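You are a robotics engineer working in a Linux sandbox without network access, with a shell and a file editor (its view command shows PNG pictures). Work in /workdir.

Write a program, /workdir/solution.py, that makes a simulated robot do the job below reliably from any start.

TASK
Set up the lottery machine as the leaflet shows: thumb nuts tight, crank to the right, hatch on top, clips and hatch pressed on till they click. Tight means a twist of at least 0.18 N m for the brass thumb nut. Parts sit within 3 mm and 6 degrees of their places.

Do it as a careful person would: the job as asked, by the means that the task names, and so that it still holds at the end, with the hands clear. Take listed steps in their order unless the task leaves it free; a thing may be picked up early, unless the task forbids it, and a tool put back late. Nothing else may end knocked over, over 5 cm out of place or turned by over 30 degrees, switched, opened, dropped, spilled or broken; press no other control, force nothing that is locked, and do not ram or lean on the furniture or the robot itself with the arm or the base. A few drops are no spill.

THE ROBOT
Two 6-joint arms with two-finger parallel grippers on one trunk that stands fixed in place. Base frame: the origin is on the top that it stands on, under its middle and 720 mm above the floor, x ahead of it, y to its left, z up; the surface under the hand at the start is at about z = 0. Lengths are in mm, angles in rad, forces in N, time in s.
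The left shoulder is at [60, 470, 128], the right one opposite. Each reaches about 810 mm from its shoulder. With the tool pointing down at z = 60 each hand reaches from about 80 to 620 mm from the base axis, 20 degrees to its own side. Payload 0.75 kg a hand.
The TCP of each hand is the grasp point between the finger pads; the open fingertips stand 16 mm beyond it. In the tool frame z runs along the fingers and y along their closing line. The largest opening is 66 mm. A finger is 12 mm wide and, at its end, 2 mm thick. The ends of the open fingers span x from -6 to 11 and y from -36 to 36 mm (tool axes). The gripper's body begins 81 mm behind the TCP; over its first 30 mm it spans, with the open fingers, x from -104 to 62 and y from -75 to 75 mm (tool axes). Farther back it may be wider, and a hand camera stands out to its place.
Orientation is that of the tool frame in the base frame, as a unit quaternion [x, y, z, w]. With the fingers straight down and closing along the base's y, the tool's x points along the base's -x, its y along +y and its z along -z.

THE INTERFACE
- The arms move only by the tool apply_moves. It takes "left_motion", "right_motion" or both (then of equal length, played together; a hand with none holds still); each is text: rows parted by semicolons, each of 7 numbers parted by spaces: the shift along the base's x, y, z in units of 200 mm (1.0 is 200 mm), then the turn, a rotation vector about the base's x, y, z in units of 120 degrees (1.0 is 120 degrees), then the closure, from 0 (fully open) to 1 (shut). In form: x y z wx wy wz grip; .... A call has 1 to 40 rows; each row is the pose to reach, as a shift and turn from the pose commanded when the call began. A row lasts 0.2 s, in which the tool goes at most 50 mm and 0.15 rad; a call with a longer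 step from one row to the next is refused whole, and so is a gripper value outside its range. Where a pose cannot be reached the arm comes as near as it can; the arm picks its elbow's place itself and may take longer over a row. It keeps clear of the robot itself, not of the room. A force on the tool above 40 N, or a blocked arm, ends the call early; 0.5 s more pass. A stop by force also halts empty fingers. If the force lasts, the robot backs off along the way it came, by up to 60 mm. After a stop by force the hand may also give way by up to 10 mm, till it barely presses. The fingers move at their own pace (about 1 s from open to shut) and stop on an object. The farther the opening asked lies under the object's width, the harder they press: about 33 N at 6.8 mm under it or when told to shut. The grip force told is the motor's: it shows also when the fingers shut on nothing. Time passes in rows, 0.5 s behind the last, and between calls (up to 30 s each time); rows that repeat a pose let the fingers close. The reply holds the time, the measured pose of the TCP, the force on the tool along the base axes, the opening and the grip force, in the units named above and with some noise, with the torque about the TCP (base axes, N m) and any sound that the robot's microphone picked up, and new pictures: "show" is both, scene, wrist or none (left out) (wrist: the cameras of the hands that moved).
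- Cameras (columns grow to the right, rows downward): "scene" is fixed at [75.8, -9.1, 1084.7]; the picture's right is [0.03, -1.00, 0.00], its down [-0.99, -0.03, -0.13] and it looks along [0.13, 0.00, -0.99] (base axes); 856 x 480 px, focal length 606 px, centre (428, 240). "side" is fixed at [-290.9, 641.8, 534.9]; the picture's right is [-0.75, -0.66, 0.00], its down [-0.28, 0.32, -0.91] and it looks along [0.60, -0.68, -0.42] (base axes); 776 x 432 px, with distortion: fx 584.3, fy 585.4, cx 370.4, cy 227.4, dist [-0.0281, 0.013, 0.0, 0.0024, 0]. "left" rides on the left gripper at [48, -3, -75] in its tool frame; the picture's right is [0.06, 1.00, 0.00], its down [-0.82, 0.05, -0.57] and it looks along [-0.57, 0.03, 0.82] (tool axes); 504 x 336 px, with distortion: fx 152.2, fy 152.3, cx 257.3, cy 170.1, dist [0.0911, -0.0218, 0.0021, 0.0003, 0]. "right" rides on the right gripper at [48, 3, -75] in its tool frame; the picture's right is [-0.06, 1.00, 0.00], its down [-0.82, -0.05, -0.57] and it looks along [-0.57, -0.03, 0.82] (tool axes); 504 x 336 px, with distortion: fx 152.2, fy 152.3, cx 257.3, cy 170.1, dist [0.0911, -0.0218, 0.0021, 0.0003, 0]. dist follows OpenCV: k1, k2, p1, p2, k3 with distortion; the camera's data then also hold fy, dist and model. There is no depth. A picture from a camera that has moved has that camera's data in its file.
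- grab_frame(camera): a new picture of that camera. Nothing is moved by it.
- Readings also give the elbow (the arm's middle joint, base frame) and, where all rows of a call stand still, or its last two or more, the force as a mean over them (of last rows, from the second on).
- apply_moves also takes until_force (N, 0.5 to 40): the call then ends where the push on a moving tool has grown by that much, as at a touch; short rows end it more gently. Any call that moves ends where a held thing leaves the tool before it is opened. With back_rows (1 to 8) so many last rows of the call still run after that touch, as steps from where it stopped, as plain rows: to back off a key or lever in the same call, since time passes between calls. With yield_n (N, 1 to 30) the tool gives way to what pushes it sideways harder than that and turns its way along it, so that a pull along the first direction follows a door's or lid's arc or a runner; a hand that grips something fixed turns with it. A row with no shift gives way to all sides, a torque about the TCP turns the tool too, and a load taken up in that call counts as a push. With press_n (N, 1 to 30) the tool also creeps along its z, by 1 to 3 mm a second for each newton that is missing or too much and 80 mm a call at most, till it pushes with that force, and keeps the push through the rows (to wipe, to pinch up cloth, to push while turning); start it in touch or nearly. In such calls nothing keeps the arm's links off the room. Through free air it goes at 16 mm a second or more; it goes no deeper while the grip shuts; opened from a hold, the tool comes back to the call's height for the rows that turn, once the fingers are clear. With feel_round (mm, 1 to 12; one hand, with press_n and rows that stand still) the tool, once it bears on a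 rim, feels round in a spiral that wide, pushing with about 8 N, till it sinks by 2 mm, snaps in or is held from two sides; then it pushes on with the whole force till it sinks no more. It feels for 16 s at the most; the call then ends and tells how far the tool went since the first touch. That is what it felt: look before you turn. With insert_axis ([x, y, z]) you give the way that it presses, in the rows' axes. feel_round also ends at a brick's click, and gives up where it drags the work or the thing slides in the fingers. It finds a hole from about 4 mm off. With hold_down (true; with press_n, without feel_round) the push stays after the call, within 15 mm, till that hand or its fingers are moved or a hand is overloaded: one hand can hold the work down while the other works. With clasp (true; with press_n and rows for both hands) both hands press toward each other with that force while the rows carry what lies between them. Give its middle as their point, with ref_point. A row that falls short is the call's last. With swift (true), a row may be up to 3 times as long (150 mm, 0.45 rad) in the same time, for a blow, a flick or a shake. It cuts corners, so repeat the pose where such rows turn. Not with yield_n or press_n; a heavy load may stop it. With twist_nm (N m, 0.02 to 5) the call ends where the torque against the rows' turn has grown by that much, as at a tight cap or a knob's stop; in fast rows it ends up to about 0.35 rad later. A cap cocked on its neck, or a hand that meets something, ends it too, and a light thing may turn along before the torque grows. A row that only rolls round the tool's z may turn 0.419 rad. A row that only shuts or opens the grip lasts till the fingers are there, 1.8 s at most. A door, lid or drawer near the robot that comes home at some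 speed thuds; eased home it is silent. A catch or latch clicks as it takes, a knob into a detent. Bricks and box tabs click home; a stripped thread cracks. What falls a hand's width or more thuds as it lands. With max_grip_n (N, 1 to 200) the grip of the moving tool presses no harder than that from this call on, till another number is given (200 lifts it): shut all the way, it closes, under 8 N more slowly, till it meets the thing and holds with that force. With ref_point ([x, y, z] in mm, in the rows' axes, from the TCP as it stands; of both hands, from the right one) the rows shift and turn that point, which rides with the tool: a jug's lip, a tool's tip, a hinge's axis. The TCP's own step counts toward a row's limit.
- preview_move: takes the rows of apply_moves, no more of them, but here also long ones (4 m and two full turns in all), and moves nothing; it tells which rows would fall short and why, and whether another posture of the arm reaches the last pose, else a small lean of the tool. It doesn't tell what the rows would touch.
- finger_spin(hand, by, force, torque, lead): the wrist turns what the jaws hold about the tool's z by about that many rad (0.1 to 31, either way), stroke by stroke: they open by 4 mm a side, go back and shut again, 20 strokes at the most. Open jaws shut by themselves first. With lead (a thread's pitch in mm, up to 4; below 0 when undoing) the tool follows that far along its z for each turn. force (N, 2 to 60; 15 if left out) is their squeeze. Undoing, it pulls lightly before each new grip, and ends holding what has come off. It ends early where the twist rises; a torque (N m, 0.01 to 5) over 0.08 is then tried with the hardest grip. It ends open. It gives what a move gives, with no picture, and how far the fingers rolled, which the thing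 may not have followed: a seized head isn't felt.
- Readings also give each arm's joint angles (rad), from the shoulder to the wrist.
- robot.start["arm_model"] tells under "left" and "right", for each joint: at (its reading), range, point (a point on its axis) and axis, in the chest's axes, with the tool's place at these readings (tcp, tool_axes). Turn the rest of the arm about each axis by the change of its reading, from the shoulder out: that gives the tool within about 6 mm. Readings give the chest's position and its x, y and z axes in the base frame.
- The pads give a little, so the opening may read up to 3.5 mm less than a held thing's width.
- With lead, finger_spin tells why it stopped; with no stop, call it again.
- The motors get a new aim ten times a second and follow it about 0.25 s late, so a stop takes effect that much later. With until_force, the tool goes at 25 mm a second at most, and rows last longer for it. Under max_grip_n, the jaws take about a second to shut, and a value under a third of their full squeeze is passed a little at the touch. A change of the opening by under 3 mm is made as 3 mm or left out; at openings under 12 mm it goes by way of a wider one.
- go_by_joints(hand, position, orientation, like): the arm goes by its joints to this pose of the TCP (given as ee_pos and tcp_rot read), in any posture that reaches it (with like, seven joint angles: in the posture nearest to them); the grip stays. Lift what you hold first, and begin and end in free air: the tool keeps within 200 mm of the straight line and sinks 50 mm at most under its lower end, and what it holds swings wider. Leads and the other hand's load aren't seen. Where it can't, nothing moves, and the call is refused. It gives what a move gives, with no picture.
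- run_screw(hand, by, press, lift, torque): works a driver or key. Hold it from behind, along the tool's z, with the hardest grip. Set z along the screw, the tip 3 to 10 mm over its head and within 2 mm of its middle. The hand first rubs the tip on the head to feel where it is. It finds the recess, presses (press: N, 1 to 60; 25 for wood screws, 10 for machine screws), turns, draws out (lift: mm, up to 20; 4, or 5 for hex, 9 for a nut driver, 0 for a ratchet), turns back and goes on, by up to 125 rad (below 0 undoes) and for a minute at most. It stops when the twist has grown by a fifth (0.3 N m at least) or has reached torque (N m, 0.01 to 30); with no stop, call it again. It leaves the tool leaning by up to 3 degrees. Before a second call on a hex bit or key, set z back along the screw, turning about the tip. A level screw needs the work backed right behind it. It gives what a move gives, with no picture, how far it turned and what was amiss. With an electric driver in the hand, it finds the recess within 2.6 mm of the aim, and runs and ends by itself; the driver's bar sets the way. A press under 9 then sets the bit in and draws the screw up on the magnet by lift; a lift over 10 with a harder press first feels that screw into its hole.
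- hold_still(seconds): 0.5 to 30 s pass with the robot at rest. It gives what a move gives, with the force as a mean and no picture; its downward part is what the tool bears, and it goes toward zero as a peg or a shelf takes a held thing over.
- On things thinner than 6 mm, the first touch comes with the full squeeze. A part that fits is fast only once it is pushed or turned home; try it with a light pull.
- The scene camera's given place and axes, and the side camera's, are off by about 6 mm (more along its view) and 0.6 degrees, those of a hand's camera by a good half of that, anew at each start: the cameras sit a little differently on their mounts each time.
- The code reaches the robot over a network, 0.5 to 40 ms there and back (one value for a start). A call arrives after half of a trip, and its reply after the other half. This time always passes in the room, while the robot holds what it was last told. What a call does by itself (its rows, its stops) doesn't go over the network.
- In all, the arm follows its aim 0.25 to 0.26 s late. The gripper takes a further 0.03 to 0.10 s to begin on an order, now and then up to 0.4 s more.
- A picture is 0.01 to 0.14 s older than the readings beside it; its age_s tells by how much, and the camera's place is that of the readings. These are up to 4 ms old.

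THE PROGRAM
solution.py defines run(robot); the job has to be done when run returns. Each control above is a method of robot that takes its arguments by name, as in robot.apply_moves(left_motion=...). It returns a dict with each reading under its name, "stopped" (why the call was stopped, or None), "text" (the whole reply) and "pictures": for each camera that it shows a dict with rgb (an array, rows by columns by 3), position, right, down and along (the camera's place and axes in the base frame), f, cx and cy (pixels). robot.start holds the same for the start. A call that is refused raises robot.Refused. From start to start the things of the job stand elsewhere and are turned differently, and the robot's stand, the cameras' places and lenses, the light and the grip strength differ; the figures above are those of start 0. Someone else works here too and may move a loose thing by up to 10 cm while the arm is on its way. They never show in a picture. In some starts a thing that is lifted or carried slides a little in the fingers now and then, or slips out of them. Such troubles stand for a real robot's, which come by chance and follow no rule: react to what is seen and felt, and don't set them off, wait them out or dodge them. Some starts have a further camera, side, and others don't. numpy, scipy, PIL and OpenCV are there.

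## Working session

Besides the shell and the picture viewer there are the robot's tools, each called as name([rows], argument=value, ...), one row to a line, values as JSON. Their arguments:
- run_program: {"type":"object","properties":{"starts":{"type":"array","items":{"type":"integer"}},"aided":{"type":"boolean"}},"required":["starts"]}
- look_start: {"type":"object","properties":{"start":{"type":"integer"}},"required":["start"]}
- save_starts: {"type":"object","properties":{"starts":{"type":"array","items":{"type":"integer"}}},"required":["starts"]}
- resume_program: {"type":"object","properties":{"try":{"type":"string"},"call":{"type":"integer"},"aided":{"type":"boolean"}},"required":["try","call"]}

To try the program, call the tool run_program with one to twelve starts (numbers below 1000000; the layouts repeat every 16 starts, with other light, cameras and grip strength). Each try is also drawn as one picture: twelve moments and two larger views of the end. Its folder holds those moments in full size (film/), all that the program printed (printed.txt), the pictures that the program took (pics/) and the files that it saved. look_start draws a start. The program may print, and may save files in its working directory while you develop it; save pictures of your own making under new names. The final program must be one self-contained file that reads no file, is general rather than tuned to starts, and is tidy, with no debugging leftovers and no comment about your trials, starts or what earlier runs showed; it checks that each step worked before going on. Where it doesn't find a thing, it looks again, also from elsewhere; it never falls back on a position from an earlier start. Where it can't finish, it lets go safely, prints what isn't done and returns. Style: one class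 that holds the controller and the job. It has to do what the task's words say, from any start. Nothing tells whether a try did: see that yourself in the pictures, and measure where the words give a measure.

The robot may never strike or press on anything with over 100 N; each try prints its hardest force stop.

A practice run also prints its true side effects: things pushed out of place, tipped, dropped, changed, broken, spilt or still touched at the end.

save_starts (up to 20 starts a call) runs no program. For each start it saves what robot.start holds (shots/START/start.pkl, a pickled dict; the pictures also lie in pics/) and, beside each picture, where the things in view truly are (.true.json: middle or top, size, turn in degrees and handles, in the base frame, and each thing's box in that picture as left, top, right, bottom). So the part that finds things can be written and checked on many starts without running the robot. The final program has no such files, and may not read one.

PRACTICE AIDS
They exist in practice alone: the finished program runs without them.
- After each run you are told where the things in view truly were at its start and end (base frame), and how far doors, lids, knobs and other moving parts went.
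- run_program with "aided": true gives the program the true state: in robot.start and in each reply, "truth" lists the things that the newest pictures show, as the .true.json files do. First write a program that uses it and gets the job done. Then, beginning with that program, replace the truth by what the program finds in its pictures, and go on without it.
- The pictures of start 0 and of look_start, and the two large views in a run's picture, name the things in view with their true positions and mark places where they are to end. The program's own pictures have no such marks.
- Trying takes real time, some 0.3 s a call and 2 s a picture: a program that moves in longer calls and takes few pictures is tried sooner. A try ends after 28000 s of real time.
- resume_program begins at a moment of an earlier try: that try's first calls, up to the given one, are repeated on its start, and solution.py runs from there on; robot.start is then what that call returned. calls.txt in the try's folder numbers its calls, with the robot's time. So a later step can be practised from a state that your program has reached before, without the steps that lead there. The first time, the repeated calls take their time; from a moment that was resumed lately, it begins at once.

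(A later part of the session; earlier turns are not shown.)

run_program(starts=[0,7], aided=true)

```text
start 0: the program ran to its end; ended at 184 s after 79 calls; force stops 0; side effects: none; picture: runs/012_start0/film.png
truly, at the start (base frame, mm): lottery plinth middle [291.0, -60.0, 23.0], turned -93.0 degrees; drum upright middle [380.0, 138.0, 71.0], turned 90.0 degrees; drum upright middle [380.0, -278.0, 71.0], turned -90.0 degrees; red lottery drum middle [362.0, 299.0, 78.0], turned -90.0 degrees; green ball dish middle [253.0, -286.0, 19.0], turned -85.0 degrees; prize sign middle [385.0, -400.0, 78.0], turned -90.0 degrees; brass hand bell middle [186.0, 322.0, 51.0], turned 81.0 degrees; brass thumb nut middle [245.0, 120.0, 17.0], turned -90.0 degrees; black axle clip middle [245.0, 180.0, 18.0], turned -90.0 degrees; brass thumb nut middle [185.0, -253.0, 17.0], turned -35.0 degrees; black axle clip middle [200.0, -385.0, 18.0], turned -90.0 degrees; gold drum hatch middle [240.0, 250.0, 22.0], turned -90.0 degrees; large lottery parts board middle [320.0, 255.0, 4.0], turned -90.0 degrees; lottery machine leaflet middle [571.0, -92.0, 133.0], turned -94.0 degrees; small lottery parts board middle [295.0, -325.0, 15.0], turned -90.0 degrees
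truly, at the end (base frame, mm): lottery plinth middle [291.0, -60.0, 23.0], turned -93.0 degrees; drum upright middle [336.0, 5.0, 85.0], turned 86.0 degrees; drum upright middle [328.0, -130.0, 85.0], turned -93.0 degrees; red lottery drum middle [362.0, 299.0, 78.0], turned -90.0 degrees; green ball dish middle [253.0, -286.0, 19.0], turned -85.0 degrees; prize sign middle [385.0, -400.0, 78.0], turned -90.0 degrees; brass hand bell middle [186.0, 322.0, 51.0], turned 81.0 degrees; brass thumb nut middle [245.0, 120.0, 17.0], turned -90.0 degrees; black axle clip middle [245.0, 180.0, 18.0], turned -90.0 degrees; brass thumb nut middle [185.0, -253.0, 17.0], turned -35.0 degrees; black axle clip middle [200.0, -385.0, 18.0], turned -90.0 degrees; gold drum hatch middle [240.0, 250.0, 22.0], turned -90.0 degrees; lottery machine leaflet middle [571.0, -92.0, 133.0], turned -94.0 degrees; small lottery parts board middle [295.0, -325.0, 15.0], turned -90.0 degrees; large lottery parts board middle [320.0, 255.0, 4.0], turned -90.0 degrees

start 7: the program ran to its end; ended at 181 s after 86 calls; force stops 0; side effects: none; picture: runs/012_start7/film.png
truly, at the start (base frame, mm): lottery plinth middle [271.0, 43.0, 23.0], turned -96.0 degrees; drum upright middle [380.0, 238.0, 71.0], turned 90.0 degrees; drum upright middle [380.0, -178.0, 71.0], turned -90.0 degrees; red lottery drum middle [362.0, 399.0, 78.0], turned -90.0 degrees; green ball dish middle [275.0, -180.0, 19.0], turned -90.0 degrees; prize sign middle [385.0, -300.0, 78.0], turned -90.0 degrees; brass hand bell middle [43.0, 311.0, 47.0], turned -75.0 degrees; brass thumb nut middle [245.0, 220.0, 17.0], turned -90.0 degrees; black axle clip middle [245.0, 280.0, 18.0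], turned -90.0 degrees; brass thumb nut middle [195.0, -195.0, 17.0], turned -90.0 degrees; black axle clip middle [124.0, -212.0, 10.0], turned -73.0 degrees; gold drum hatch middle [240.0, 350.0, 22.0], turned -90.0 degrees; large lottery parts board middle [320.0, 355.0, 4.0], turned -90.0 degrees; small lottery parts board middle [295.0, -225.0, 15.0], turned -90.0 degrees
truly, at the end (base frame, mm): lottery plinth middle [271.0, 43.0, 23.0], turned -96.0 degrees; drum upright middle [319.0, 105.0, 85.0], turned 84.0 degrees; drum upright middle [304.0, -29.0, 85.0], turned -96.0 degrees; red lottery drum middle [362.0, 399.0, 78.0], turned -90.0 degrees; green ball dish middle [275.0, -180.0, 19.0], turned -90.0 degrees; prize sign middle [385.0, -300.0, 78.0], turned -90.0 degrees; brass hand bell middle [43.0, 311.0, 47.0], turned -75.0 degrees; brass thumb nut middle [245.0, 220.0, 17.0], turned -90.0 degrees; black axle clip middle [245.0, 280.0, 18.0], turned -90.0 degrees; brass thumb nut middle [195.0, -195.0, 17.0], turned -90.0 degrees; black axle clip middle [124.0, -212.0, 10.0], turned -73.0 degrees; gold drum hatch middle [240.0, 350.0, 22.0], turned -90.0 degrees; lottery machine leaflet middle [555.0, 50.0, 133.0], turned -90.0 degrees; small lottery parts board middle [295.0, -225.0, 15.0], turned -90.0 degrees; large lottery parts board middle [320.0, 355.0, 4.0], turned -90.0 degrees
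```

```bash
cd /workdir; for d in $(ls -d runs/* | tail -2); do echo $d; cat $d/log.txt; done
```

```text
runs/012_start0
calibrated True
calibrated True
== state calibrated at call 33, t=109.2, cpu=10
upright left lean 20.00 cam -0.34
   see upright score 0.48 n 227 change [ 1.32  2.47 -0.91  0.14  0.26  0.55]
  38 at grip [ 0.1 -0.8  0.4] [-0.   0.   0.1] F [ 4.7 -4.4  1.5] w 49.0 0.1
  39 shut [-0.3 -0.6  0.4] [-0.1  0.1  0. ] F [-0.6 -0.1  0.4] w 35.3 33.3
  40 lifted [-0.8  0.7 -1.6] [-0.  0. -0.] F [ 3.1 -2.5 -1.4] w 35.3 32.8
   see held score 0.49 n 182 change [ 0.33 -0.48 -0.    0.01 -0.07 -0.05]
   see held score 0.57 n 187 change [-0.02 -0.04 -0.74 -0.22  0.07 -0.19]
   see machine score 0.77 n 299 change [-0.58  0.17 -0.8   0.15 -0.11  0.17]
    key [ 1.16  0.34 34.  ] tilt [ 0.2  -0.44 -0.  ]
  45 hover key [ 0.03 -0.13 22.81] tilt [-0.05 -0.03 -0.19]   F [-1.2  1.8 -2.4] w 35.3 33.3
   see held score 0.56 n 188 change [ 0.41  0.07 -0.01  0.08 -0.21  0.05]
   see machine score 0.76 n 304 change [ 0.12  0.33 -0.84  0.16 -0.09 -0.01]
    key [ 0.04  0.18 22.6 ] tilt [ 0.02  0.22 -0.25]
  46 hover key [ 0.04  0.18 22.6 ] tilt [ 0.02  0.22 -0.25]   F [-2.7  2.5 -3.8] w 35.3 32.8
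== state hover upright at call 46, t=131.4, cpu=12
  47 down 16 key [ 0.3  -0.05 15.22] tilt [-0.01 -0.19 -0.05]   F [ 0.1 -0.7 -1.9] w 35.3 33.0
  48 down 8 key [-0.4  -0.38  9.79] tilt [-0.11  0.05 -0.27]   F [ 0.8 -1.2 -0.4] w 35.3 33.0
  49 down 3 key [1.11 1.07 3.22] tilt [ 0.1  -0.27 -0.11]   F [-4.6  7.1 -4.9] w 35.3 32.4
  50 down -3 key [-1.04 -0.41  0.52] tilt [-0.06  0.24 -0.13]   F [ 0.9 -2.1  1.2] w 35.3 33.1
   see held score 0.60 n 187 change [-0.31  0.04  0.13  0.12  0.46 -0.2 ]
   see machine score 0.76 n 300 change [ 0.44 -0.33 -0.95  0.22 -0.09  0.04]
    key [-0.06 -0.39  0.96] tilt [ 0.17 -0.23 -0.02]
   see machine score 0.74 n 343 change [-0.68 -0.08 -0.75  0.13 -0.1  -0.17]
   see upright score 0.53 n 201 change [-0.04  0.02 -0.44  0.01  0.5  -0.5 ]
  RESULT upright [-0.1  -0.36  0.45  0.18  0.28 -0.53]
== state left upright at call 54, t=142.6, cpu=14
upright right lean 0.16 cam 0.00
   see upright score 0.52 n 222 change [ 0.14 -0.89 -1.21 -0.24  0.44  0.31]
  60 at grip [-0.6 -0.2  0. ] [-0.1  0.1  0.1] F [-3.2 -2.2 -1.4] w 49.0 0.1
  61 shut [-0.2 -0.1 -0.2] [ 0.1 -0.1  0.1] F [-0.8 -0.9 -0.1] w 35.4 33.2
  62 lifted [ 0.5  0.3 -1.4] [ 0.1 -0.1  0.1] F [ 4.5  3.6 -0.1] w 35.4 32.6
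   see held score 0.45 n 225 change [ 0.55  0.74  0.91 -0.1   0.26 -0.09]
   see held score 0.55 n 226 change [ 0.12  0.15 -0.26  0.17 -0.19  0.09]
   see machine score 0.71 n 445 change [ 1.35 -0.78 -0.26 -0.25  0.08 -0.03]
    key [-0.94 -0.13 33.  ] tilt [ 0.29 -0.09  0.28]
  67 hover key [-0.44 -0.22 23.05] tilt [-0.05 -0.11  0.06]   F [ 0.2 -0.3 -0.6] w 35.4 33.2
   see held score 0.57 n 226 change [-0.03  0.05  0.    0.03  0.02  0.01]
   see machine score 0.71 n 458 change [ 0.24  0.33 -0.48 -0.23  0.1   0.1 ]
    key [-0.62 -0.67 23.29] tilt [-0.03 -0.16 -0.04]
  71 hover key [-0.09 -0.45 22.54] tilt [ 0.04 -0.08 -0.02]   F [-1.2 -0.8 -2.2] w 35.4 32.8
== state hover upright at call 71, t=173.7, cpu=16
  72 down 16 key [-0.65  0.64 16.92] tilt [ 0.1   0.17 -0.27]   F [3.7 5.5 0.4] w 35.4 32.7
  73 down 8 key [ 1.36 -0.73  8.1 ] tilt [-0.05 -0.15 -0.18]   F [-1.8 -1.8 -3.1] w 35.4 32.6
  74 down 3 key [ 0.7  -0.61  2.87] tilt [-0.22 -0.16 -0.13]   F [ 1.8  3.8 -0.6] w 35.4 33.3
  75 down -3 key [-0.28  0.26 -0.03] tilt [ 0.01  0.09 -0.08]   F [5.5 6.7 6.2] w 35.4 33.0
   see held score 0.54 n 226 change [-0.03 -0.   -0.08  0.05 -0.25 -0.06]
   see machine score 0.68 n 453 change [-0.44 -0.04 -0.28 -0.35  0.26 -0.  ]
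    key [-0.42  0.41 -0.04] tilt [ 0.18  0.18 -0.02]
   see machine score 0.70 n 519 change [-0.03  0.31 -0.16 -0.22  0.19 -0.17]
   see upright score 0.65 n 224 change [-0.09 -0.   -0.17 -0.42  0.01 -0.02]
  RESULT upright [-0.51  0.41 -0.14 -0.25  0.2  -0.04]
== state left upright at call 79, t=184.4, cpu=16
runs/012_start7
calibrated True
calibrated True
== state calibrated at call 31, t=94.9, cpu=10
upright left lean 0.00 cam -0.00
   see upright score 0.57 n 226 change [ 1.74  1.19  0.53  0.22 -0.1   0.07]
  37 at grip [-0.6 -0.1 -0.5] [-0.   0.1  0.1] F [-3.4  2.4 -2.1] w 48.8 0.0
  38 shut [-1.1  0.4 -0.3] [0.1 0.3 0. ] F [-5.4  3.5 -0.2] w 35.5 32.9
  39 lifted [-0.5 -0.4 -2.3] [0.2 0.2 0.1] F [-2.3  1.  -2.3] w 35.5 33.3
   see held score 0.54 n 238 change [-0.23 -0.91  0.02  0.04  0.05  0.09]
   see held score 0.67 n 242 change [ 0.36 -0.06 -0.31 -0.14 -0.14 -0.1 ]
   see machine score 0.69 n 370 change [-0.87  0.06  0.05  0.08  0.1   0.2 ]
    key [ 0.57 -0.33 32.5 ] tilt [-0.04  0.   -0.12]
  46 hover key [-1.4  -0.57 22.79] tilt [-0.13  0.23  0.04]   F [ 1.8 -3.1  0.1] w 35.5 33.3
   see held score 0.68 n 242 change [ 0.03 -0.02 -0.05 -0.   -0.03  0.02]
   see machine score 0.69 n 366 change [ 0.14 -0.38 -0.02  0.05  0.11  0.04]
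    key [-1.3  -0.98 22.9 ] tilt [-0.15  0.27 -0.02]
  50 hover key [-0.24 -0.16 22.82] tilt [-0.06  0.02  0.05]   F [ 0.6 -0.2 -2. ] w 35.5 33.2
== state hover upright at call 50, t=123.4, cpu=11
  51 down 16 key [-0.81 -0.55 15.91] tilt [ 0.02 -0.06  0.1 ]   F [ 1.7 -0.9 -0.6] w 35.5 32.8
  52 down 8 key [0.21 0.15 7.91] tilt [ 0.01 -0.06  0.09]   F [-0.1  0.1 -2.2] w 35.5 32.5
  53 down 3 key [-0.31 -0.69  2.87] tilt [-0.07 -0.15  0.12]   F [ 2.8 -5.1 -0.3] w 35.5 33.3
  54 down -3 key [-1.68 -1.21  0.58] tilt [-0.42  0.48  0.08]   F [ 1.5 -1.9  4.1] w 35.5 32.6
   see held score 0.65 n 243 change [-0.21 -0.06  0.19  0.13  0.51 -0.04]
   see machine score 0.72 n 362 change [ 0.39  0.1   0.06  0.12  0.06 -0.02]
    key [-0.6  -0.77  0.74] tilt [-0.22 -0.08  0.14]
   see machine score 0.69 n 382 change [ 0.11 -0.16  0.09 -0.05 -0.01 -0.05]
   see upright score 0.71 n 222 change [ 0.04  0.13 -0.37  0.34  0.09 -0.06]
  RESULT upright [-0.56 -0.69  0.34  0.12  0.01  0.08]
== state left upright at call 58, t=133.8, cpu=12
upright right lean 9.99 cam -0.17
   see upright score 0.54 n 257 change [-0.81 -1.04 -0.63  0.07  0.12  0.1 ]
  64 at grip [ 0.1 -0.4 -0.1] [ 0.  -0.1 -0.1] F [-3.6 -1.6 -1.5] w 48.8 0.0
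  65 shut [-0.3 -0.8 -0.1] [-0.1 -0.  -0. ] F [1.8 1.1 0. ] w 35.5 32.9
  66 lifted [ 0.7 -0.  -1.9] [-0.1 -0.  -0. ] F [4.5 4.  0.2] w 35.5 33.7
   see held score 0.47 n 250 change [-0.08  0.22 -0.44  0.01  0.09 -0.43]
   see held score 0.57 n 246 change [ 1.11 -0.83  1.06 -0.36 -0.11  0.43]
   see machine score 0.60 n 397 change [ 0.39 -0.09 -0.   -0.09 -0.03 -0.12]
    key [ 2.1   0.19 31.33] tilt [-0.61 -0.16 -0.34]
  73 hover key [ 2.17 -0.32 22.5 ] tilt [-0.01 -0.38 -0.07]   F [-2.2 -6.2 -3.3] w 35.1 32.8
   see held score 0.58 n 247 change [-0.04 -0.06  0.08 -0.02  0.02  0.06]
   see machine score 0.65 n 402 change [ 0.09  0.04 -0.05 -0.03 -0.09 -0.06]
    key [ 1.96 -0.28 22.76] tilt [-0.09 -0.33 -0.07]
  78 hover key [ 1.4  -0.52 22.19] tilt [-0.03 -0.25 -0.24]   F [-3.3 -5.9 -5. ] w 35.1 32.9
== state hover upright at call 78, t=169.4, cpu=14
  79 down 16 key [ 0.48 -0.62 15.87] tilt [-0.16 -0.1   0.18]   F [-0.7 -1.  -3. ] w 35.1 32.7
  80 down 8 key [ 1.4  -0.38  7.4 ] tilt [-0.   -0.25  0.08]   F [-3.  -5.4 -5.2] w 35.1 33.2
  81 down 3 key [-0.27 -0.05  2.5 ] tilt [ 0.07 -0.    0.08]   F [4.8 8.4 2.6] w 35.1 32.9
  82 down -3 key [-1.48  1.54  0.19] tilt [ 0.2   0.5  -0.02]   F [5.8 7.4 4.9] w 35.1 32.4
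   see held score 0.56 n 245 change [ 0.03  0.   -0.14 -0.69  0.4  -0.16]
   see machine score 0.64 n 414 change [ 0.2   0.3   0.1  -0.04  0.01  0.04]
    key [-0.84  0.11  0.64] tilt [-0.45 -0.01  0.22]
   see machine score 0.61 n 480 change [-0.23  0.13  0.03 -0.04  0.   -0.07]
   see upright score 0.59 n 242 change [ 0.01  0.04  0.33  0.07  0.48 -0.13]
  RESULT upright [-0.83  0.09  0.97 -0.39  0.47  0.09]
== state left upright at call 86, t=180.8, cpu=14
```

```bash
cd /workdir; ls; ls src dev runs; wc -l src/*.py dev/*.py; cat mk
```

```text
dev
mk
pics
runs
shots
solution.py
src
start0
tmp
dev:
a_geo.py
bundle.py
c_vision.py
crop.py
dump.py
e1.py
e2.py
e3.py
e4.py
e5.py
e6.py
f1.py
f2.py
f3.py
fake.py
k1.py
k2.py
k3.py
mont.py
old
p1.py
r.py
reg.py
shapes1.py
show.py
t3.py
t4.py
tools.py
x1.py
x2.py
x3.py
xlib.py

runs:
002_start7
003_start11
004_start7
005_start12
006_start0
007_start0
007_start1
008_start0
008_start1
008_start2
008_start3
008_start4
008_start5
009_start0
009_start6
010_start0
011_start0
011_start1
012_start0
012_start7

src:
a_geo.py
b_shapes.py
c_vision.py
d_arm.py
e_kit.py
f_motion.py
g_sight.py
h_plan.py
z_dev.py
   228 src/a_geo.py
   160 src/b_shapes.py
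   131 src/c_vision.py
    54 src/d_arm.py
    42 src/e_kit.py
   202 src/f_motion.py
   140 src/g_sight.py
    73 src/h_plan.py
    65 src/z_dev.py
   196 dev/a_geo.py
    79 dev/bundle.py
   163 dev/c_vision.py
     6 dev/crop.py
     8 dev/dump.py
    17 dev/e1.py
    28 dev/e2.py
    26 dev/e3.py
    21 dev/e4.py
    30 dev/e5.py
    22 dev/e6.py
    11 dev/f1.py
    26 dev/f2.py
    41 dev/f3.py
    21 dev/fake.py
    21 dev/k1.py
    19 dev/k2.py
    30 dev/k3.py
    17 dev/mont.py
    19 dev/p1.py
     3 dev/r.py
    43 dev/reg.py
    96 dev/shapes1.py
    19 dev/show.py
    17 dev/t3.py
    11 dev/t4.py
    51 dev/tools.py
    18 dev/x1.py
    18 dev/x2.py
    67 dev/x3.py
    96 dev/xlib.py
  2335 total
#!/bin/bash
# dev build: ./mk dev/x1.py
cd /workdir; cat src/[a-y]_*.py src/z_dev.py "$@" > solution.py; python3 -c "import solution" 
```

```bash
cd /workdir; cat src/a_geo.py src/b_shapes.py
```

```text
from functools import lru_cache
from types import SimpleNamespace

import cv2
import numpy as np
from scipy.optimize import least_squares
from scipy.spatial import ConvexHull
from scipy.spatial.transform import Rotation


# ---------------------------------------------------------------- poses (4 x 4, mm, degrees)
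def pose(p=(0, 0, 0), R=None):
    T = np.eye(4)
    T[:3, 3] = p
    if R is not None:
        T[:3, :3] = R
    return T


def shift(x=0., y=0., z=0.):
    return pose((x, y, z))


def turn(axis, degrees):
    c, s = np.cos(np.radians(degrees)), np.sin(np.radians(degrees))
    i, j = dict(x=(1, 2), y=(2, 0), z=(0, 1))[axis]
    T = np.eye(4)
    T[i, i], T[i, j], T[j, i], T[j, j] = c, -s, s, c
    return T


def flat(x, y, z, yaw):
    return shift(x, y, z) @ turn('z', yaw)


def inv(T):
    return pose(-T[:3, :3].T @ T[:3, 3], T[:3, :3].T)


def put(T, P):
    return np.asarray(P) @ T[:3, :3].T + T[:3, 3]


def screw(v):
    """The pose for a shift and a rotation vector (rad)."""
    return pose(v[:3], cv2.Rodrigues(np.array(v[3:], float))[0])


def rotvec(T):
    return Rotation.from_matrix(T[:3, :3]).as_rotvec()


def unscrew(T):
    return np.r_[T[:3, 3], rotvec(T)]


def yaw_of(T):
    return np.degrees(np.arctan2(T[1, 0] - T[0, 1], T[0, 0] + T[1, 1]))


def tilt_of(T):
    return np.degrees(np.arccos(np.clip(T[2, 2], -1, 1)))


def wrap(a, period=360.):
    return (a + period / 2) % period - period / 2


def norm(v):
    return np.linalg.norm(v, axis=-1)


def unit(v):
    return v / np.maximum(norm(v), 1e-9)[..., None]


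def spread(*s):
    """Standard deviations of a pose, given in mm and degrees."""
    return np.r_[s[:3], np.radians(s[3:])]


# ---------------------------------------------------------------- shapes
# A shape is a set of convex solids, which hide and collide, and of edge samples to look for in pictures.
HERE = np.eye(4)
ON_EDGE = pose(R=[[0, 0, 1], [1, 0, 0], [0, 1, 0]])     # outlines in (y, z), depth along x


def rect(x0, x1, y0, y1):
    return [(x0, y0), (x1, y0), (x1, y1), (x0, y1)]


def ngon(r, n, phase=0.):
    a = phase + np.arange(n) * 2 * np.pi / n
    return np.c_[r * np.cos(a), r * np.sin(a)]


def new_shape(step=3., halo=-.35):
    """Edges are sampled every step mm; the solids hide what passes within halo mm of them."""
    return SimpleNamespace(step=step, halo=halo, edges=[], flanks=[], solids=[])


def add_solid(s, outline, z0, z1, T=HERE):
    s.solids.append(put(T, [(*p, z) for p in outline for z in (z0, z1)]))


def add_edge(s, a, b, n1, n2, r=0., T=HERE, count=None):
    """An edge between faces with the normals n1 and n2, rounded by r."""
    a, b = put(T, a), put(T, b)
    n1, n2 = (T[:3, :3] @ unit(np.asarray(n, float)) for n in (n1, n2))
    count = count or max(1, int(norm(b - a) / s.step + .513))
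    for t in (np.arange(count) + .5) / count:
        s.edges.append([*(a + (b - a) * t), *unit(b - a), *n1, *n2, r])


def add_prism(s, outline, z0, z1, r=0., T=HERE, solid=True, ends=(1, 1)):
    """The outline runs anticlockwise round the matter."""
    P = np.asarray(outline, float)
    Q = np.roll(P, -1, 0)
    N = unit(np.c_[Q[:, 1] - P[:, 1], P[:, 0] - Q[:, 0], np.zeros(len(P))])
    for i in range(len(P)):
        for z, up, wanted in ((z0, -1, ends[0]), (z1, 1, ends[1])):
            if wanted:
                add_edge(s, (*P[i], z), (*Q[i], z), N[i], (0, 0, up), r * (wanted == 1), T)
        if N[i] @ N[i - 1] < .9:
            add_edge(s, (*P[i], z0), (*P[i], z1), N[i], N[i - 1], r, T)
    if solid:
        add_solid(s, P, z0, z1, T)


def add_circle(s, radius, z, n1, n2, r=0., T=HERE):
    """n1 and n2 are the two faces' normals as (outward, upward)."""
    for c, d in ngon(1, max(10, int(2 * np.pi * radius / s.step + .5))):
        p, t = np.array([radius * c, radius * d, z]), np.array([-d, c, 0])
        add_edge(s, p - t, p + t, *[(n[0] * c, n[0] * d, n[1]) for n in (n1, n2)], r, T, 1)


def add_cone(s, r0, z0, r1, z1, r=0., T=HERE, ends=(1, 1)):
    for radius, z, up, wanted in ((r0, z0, -1, ends[0]), (r1, z1, 1, ends[1])):
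        if wanted:
            add_circle(s, radius, z, (z1 - z0, r0 - r1), (0, up), r, T)
    s.flanks.append((r0, z0, r1, z1, T, max(1, int((z1 - z0) / s.step + .513))))
    s.solids.append(put(T, [(*p, z) for radius, z in ((r0, z0), (r1, z1)) for p in ngon(radius, 12)]))


def add_walls(s, w, d, t, z0, z1, r=0., T=HERE):
    """A rectangular fence, w and d its outer half sizes and t its thickness."""
    add_prism(s, rect(-w, w, -d, d), z0, z1, r, T, False, (2, 1))
    add_prism(s, rect(t - w, w - t, t - d, d - t)[::-1], z0, z1, 0, T, False)
    for wall in (rect(-w, w, -d, t - d), rect(-w, w, d - t, d), rect(-w, t - w, -d, d), rect(w - t, w, -d, d)):
        add_solid(s, wall, z0, z1, T)


def finish(s):
    hulls = [ConvexHull(points) for points in s.solids]
    planes = [h.equations[np.unique(h.equations.round(4), axis=0, return_index=True)[1]] for h in hulls]
    s.planes, s.starts = np.vstack(planes), np.cumsum([0] + [len(p) for p in planes[:-1]])
    s.edges, s.corners = np.array(s.edges), np.vstack(s.solids)
    s.low, s.high = s.corners.min(0), s.corners.max(0)
    s.middle, s.radius = (s.low + s.high) / 2, norm(s.high - s.low) / 2
    skin = [s.corners]
    for h in hulls:
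        for i, k in zip(*np.nonzero(np.einsum('ij,ikj->ik', h.equations[:, :3], h.equations[h.neighbors, :3]) < .8)):
            a, b = h.points[np.delete(h.simplices[i], k)]
            skin.append(np.linspace(a, b, int(norm(b - a) / 8) + 2))
    skin = np.vstack(skin)
    s.skin = skin[np.unique((skin / 3).round(), axis=0, return_index=True)[1]]
    return s


def merge(pieces):
    """One shape from (shape, pose) pairs."""
    s = new_shape()
    for piece, T in pieces:
        e = piece.edges
        s.edges += list(np.c_[put(T, e[:, :3]), (e[:, 3:12].reshape(-1, 3) @ T[:3, :3].T).reshape(-1, 9), e[:, 12]])
        s.flanks += [(*flank[:4], T @ flank[4], flank[5]) for flank in piece.flanks]
        s.solids += [put(T, solid) for solid in piece.solids]
    return finish(s)


def hides(s, P, eye):
    """Which of the points lie behind the shape, as seen from the eye (all in the shape's frame)."""
    at_eye = s.planes[:, :3] @ eye + s.planes[:, 3] - s.halo
    rate = (P - eye) @ s.planes[:, :3].T
    t = -at_eye / np.where(np.abs(rate) < 1e-9, 1e-9, rate)
    enter = np.maximum.reduceat(np.where(rate <= -1e-9, t, 0), s.starts, 1)
    leave = np.minimum.reduceat(np.where(rate > -1e-9, t, 1), s.starts, 1)
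    return (np.maximum(enter, 0) < np.minimum(leave, 1)).any(1)


def gap_to(s, P):
    """Distance of points (in the shape's frame) from the shape; a little short near its corners."""
    return np.maximum.reduceat(P @ s.planes[:, :3].T + s.planes[:, 3], s.starts, 1).min(1)


def gap_between(a, A, b, B, limit):
    """The room between the shape a at the pose A and b at B, or the limit where that is less."""
    T = inv(B) @ A
    if norm(put(T, a.middle) - b.middle) < a.radius + b.radius + limit:
        for s, P in ((b, put(T, a.skin)), (a, put(inv(T), b.skin))):
            reach = max(limit, 0)
            P = P[((P > s.low - reach) & (P < s.high + reach)).all(1)]
            if len(P):
                limit = min(limit, gap_to(s, P).min())
    return limit


def edges_from(s, eye):
    """The shape's edge samples for this eye: place, direction, whether they face it, and place before rounding."""
    sharp, D, n1, n2, r = np.split(s.edges, [3, 6, 9, 12], 1)
    ray = unit(eye - sharp)
    f1, f2 = (n1 * ray).sum(1), (n2 * ray).sum(1)
    mid = unit(n1 + n2)
    out = unit(np.cross(D, ray))
    out *= np.sign((out * mid).sum(1, keepdims=True))
    outline = ((f1 > .03) != (f2 > .03))[:, None]
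    P = sharp - r * mid / (mid * n1).sum(1, keepdims=True) + r * np.where(outline, out, mid)
    P, D, facing = [P], [D], [np.maximum(f1, f2) > .03]
    for r0, z0, r1, z1, T, count in s.flanks:
        e = put(inv(T), eye)
        c = (r0 + (r1 - r0) * (e[2] - z0) / (z1 - z0)) / max(np.hypot(e[0], e[1]), 1e-6)
        t = ((np.arange(count) + .5) / count)[:, None]
        for a in np.arctan2(e[1], e[0]) + np.array([-1, 1]) * np.arccos(np.clip(c, -1, 1)):
            low, high = (put(T, (radius * np.cos(a), radius * np.sin(a), z)) for radius, z in ((r0, z0), (r1, z1)))
            P.append(low + (high - low) * t)
            D.append(np.tile(unit(high - low), (count, 1)))
            facing.append(np.full(count, abs(c) < .98))
    return np.vstack(P), np.vstack(D), np.concatenate(facing), np.vstack([sharp] + P[1:])


# ---------------------------------------------------------------- the kit's parts (z up from the foot, mm)
TOP = 22.                                                   # the plinth's upper face


def box_shape(w, d, h, r=0.):
    s = new_shape(8)
    add_prism(s, rect(-w, w, -d, d), 0, h, r)
    return finish(s)


def plinth_shape():
    s = new_shape(5)
    add_prism(s, rect(-120, 120, -95, 95), 1.4, TOP, 2)
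    s.step = 2.5
    for x in (-86, 86):
        add_cone(s, 2.6, TOP, 2.6, TOP + 20, T=shift(x, 40), ends=(0, 1))
        for y in (12, 68):
            add_cone(s, 3.2, TOP, 1.9, TOP + 7, T=shift(x, y), ends=(0, 1))
    add_walls(s, 11.4, 8.4, 2.8, TOP, TOP + 24, T=shift(-90, -54))
    s.step = 4
    add_walls(s, 47.7, 30.8, 3.5, TOP, TOP + 6.7, T=shift(0, -58))
    for radius, out in ((24.7, -1), (28.1, 1)):
        add_circle(s, radius, TOP + 7, (out, 0), (0, 1), T=shift(86, -54))
    return finish(s)


def upright_shape():
    s = new_shape(3)
    half = [(38, 0), (38, 7.8), (17.7, 100), (17.7, 125), (6.2, 125), (6.2, 107)]
    add_prism(s, half + [(-y, z) for y, z in half[::-1]], -35, -21.2, T=ON_EDGE, solid=False)
    s.edges = [e for e in s.edges if e[0] < -21.3 or e[2] > 7.8]
    for piece in (half[:3] + [(-y, z) for y, z in half[:3]], rect(-17.7, 17.7, 95, 107),
                  rect(6.2, 17.7, 100, 125), rect(-17.7, -6.2, 100, 125)):
        add_solid(s, piece, -35, -21.2, ON_EDGE)
    n = len(s.edges)
    add_prism(s, rect(-21.2, 35, -40, 40), 0, 7.8)
    s.edges[n:] = [e for e in s.edges[n:] if e[0] > -21.1]
    add_edge(s, (-21.2, -40, 7.8), (-21.2, 40, 7.8), (0, 0, 1), (1, 0, 0))
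    for y in (-28, 0, 28):
        add_circle(s, 3.3, 7.8, (0, 1), (0, 1), T=shift(18, y))
    return finish(s)


def drum_shape():
    s = new_shape(4)
    axis = shift(z=70) @ ON_EDGE
    add_prism(s, ngon(70 / np.cos(np.pi / 8), 8, np.pi / 8), -26, 26, .8, axis)
    s.step = 2.5
    add_circle(s, 16, 140, (0, 1), (0, 1))
    add_cone(s, 4.9, -52, 4.9, 64, T=axis)
    add_cone(s, 11, -31, 11, 31, T=axis)
    add_prism(s, rect(-6, 6, -47.5, 6), 60.8, 64, T=axis)
    add_cone(s, 6.9, 64, 6.9, 93.5, 1, shift(z=-41.6) @ axis)
    return finish(s)


def dish_shape():
    s = new_shape(3)
    add_prism(s, rect(-43, 43, -26, 26), 0, 22, 3, solid=False)
    add_prism(s, rect(-39.4, 39.4, -22.4, 22.4)[::-1], 4, 22, solid=False)
    add_solid(s, rect(-43, 43, -26, 26), 0, 4)
    for side in (-1, 1):
        add_solid(s, rect(-43, 43, side * 22.4, side * 26), 0, 22)
        add_solid(s, rect(side * 39.4, side * 43, -26, 26), 0, 22)
    return finish(s)


def sign_shape():
    s = new_shape(3)
    add_prism(s, rect(-30, 30, -4, 4), 100.3, 140, .4)
    add_prism(s, rect(-6.8, 6.8, -3.9, 3.9), 0, 100.3, ends=(1, 0))
    return finish(s)


def nut_shape():
    s = new_shape(2)
    add_cone(s, 13.2, 6.2, 13.2, 17)
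    add_cone(s, 7, 0, 7, 6.2, ends=(1, 0))
    add_circle(s, 2.9, 17, (0, 1), (0, 1))
    return finish(s)


def clip_shape():
    s = new_shape(2)
    add_prism(s, rect(-9, 9, -22.5, 22.5), 6.3, 19.1, 2.3)
    for y in (-22.4, 18.8):
        add_prism(s, rect(-8.8, 8.8, y, y + 3.6), 0, 6.3, .3)
    add_prism(s, rect(-6.8, 6.8, -4.8, 4.8), .8, 6.3, ends=(1, 0))
    return finish(s)


def hatch_shape():
    s = new_shape(2.5)
    add_cone(s, 14, 0, 14, 7.3, ends=(1, 0))
    add_cone(s, 21, 7.3, 21, 11.2, 1)
    add_cone(s, 6.8, 12, 6.8, 20.6, ends=(1, 0))
    add_cone(s, 8.8, 20.6, 8.8, 28, 2)
    return finish(s)


def bell_shape():
    s = new_shape(3)
    profile = [(24, 0), (24, 1.6), (17.3, 15), (12.6, 34), (6.9, 39.5), (7.15, 79), (8.8, 87.2), (5, 94)]
    for a, b in zip(profile, profile[1:]):
        add_cone(s, *a, *b, ends=(a[1] == 0, b[1] == 94))
    return finish(s)


def leaflet_shape():
    s = new_shape(10)
    add_prism(s, [(-96, 0), (96, 0), (0, 265)], -210, 210, T=ON_EDGE)
    return finish(s)


# ---------------------------------------------------------------- the robot's own shapes
OPEN = 66.                                                  # the widest opening
PAD = np.array([3., 0., 10.])                               # where the fingers bear, in the tool's frame
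DOWN = turn('y', 180)
FINGER_EDGES = (((-1.8, .2, 13.1), (-21.7, 5.7, -41)), ((9.1, 1.1, 15), (16.1, 18.2, -21.6)),
                ((1, .1, 15.5), (6.8, .3, 16.3)))


@lru_cache(None)
def hand_shape(width, with_camera=True):
    s = new_shape(4, halo=1.2)
    for side in (-1, 1):
        T = np.diag([1., side, 1, 1]) @ shift(y=width / 2)
        tip = [(-1.2, 0, 15.4), (-1.2, 1.5, 15.4), (8.8, 0, 16.6), (8.8, 1.5, 16.6)]
        s.solids.append(put(T, tip + [(-27, 7, -55), (-27, 26, -55), (19.5, 5, -39), (19.5, 26, -39)]))
        add_solid(s, ngon(10.8, 8), 6.5, 26, T @ shift(16.5, 0, -50) @ turn('x', -90))
        add_solid(s, rect(-26, 22, 7, 26), -81, -52, T)
    add_solid(s, rect(-23, 23, -75, 75), -102, -81)
    if with_camera:
        add_solid(s, rect(42, 62, -14, 14), -95, -65)
        add_solid(s, rect(-104, -58, -26, 26), -152, -104)
        add_solid(s, rect(-60, 50, -32, 32), -150, -102)
        add_solid(s, rect(-30, 30, -32, 32), -225, -150)
    return finish(s)


@lru_cache(None)
def finger_outline(width):
    s = new_shape(4)
    for side in (-1, 1):
        for a, b in FINGER_EDGES:
            add_edge(s, a, b, (1, 0, -1), (1, 0, -1.01), T=np.diag([1., side, 1, 1]) @ shift(y=width / 2))
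    add_solid(s, rect(-23, 23, -75, 75), -102, -81)
    return finish(s)


def column_shape(*stages):
    s = new_shape()
    for radius, z0, z1 in stages:
        add_solid(s, ngon(radius, 8), z0, z1)
    return finish(s)


LIMB = column_shape((36, -10, 300))
```

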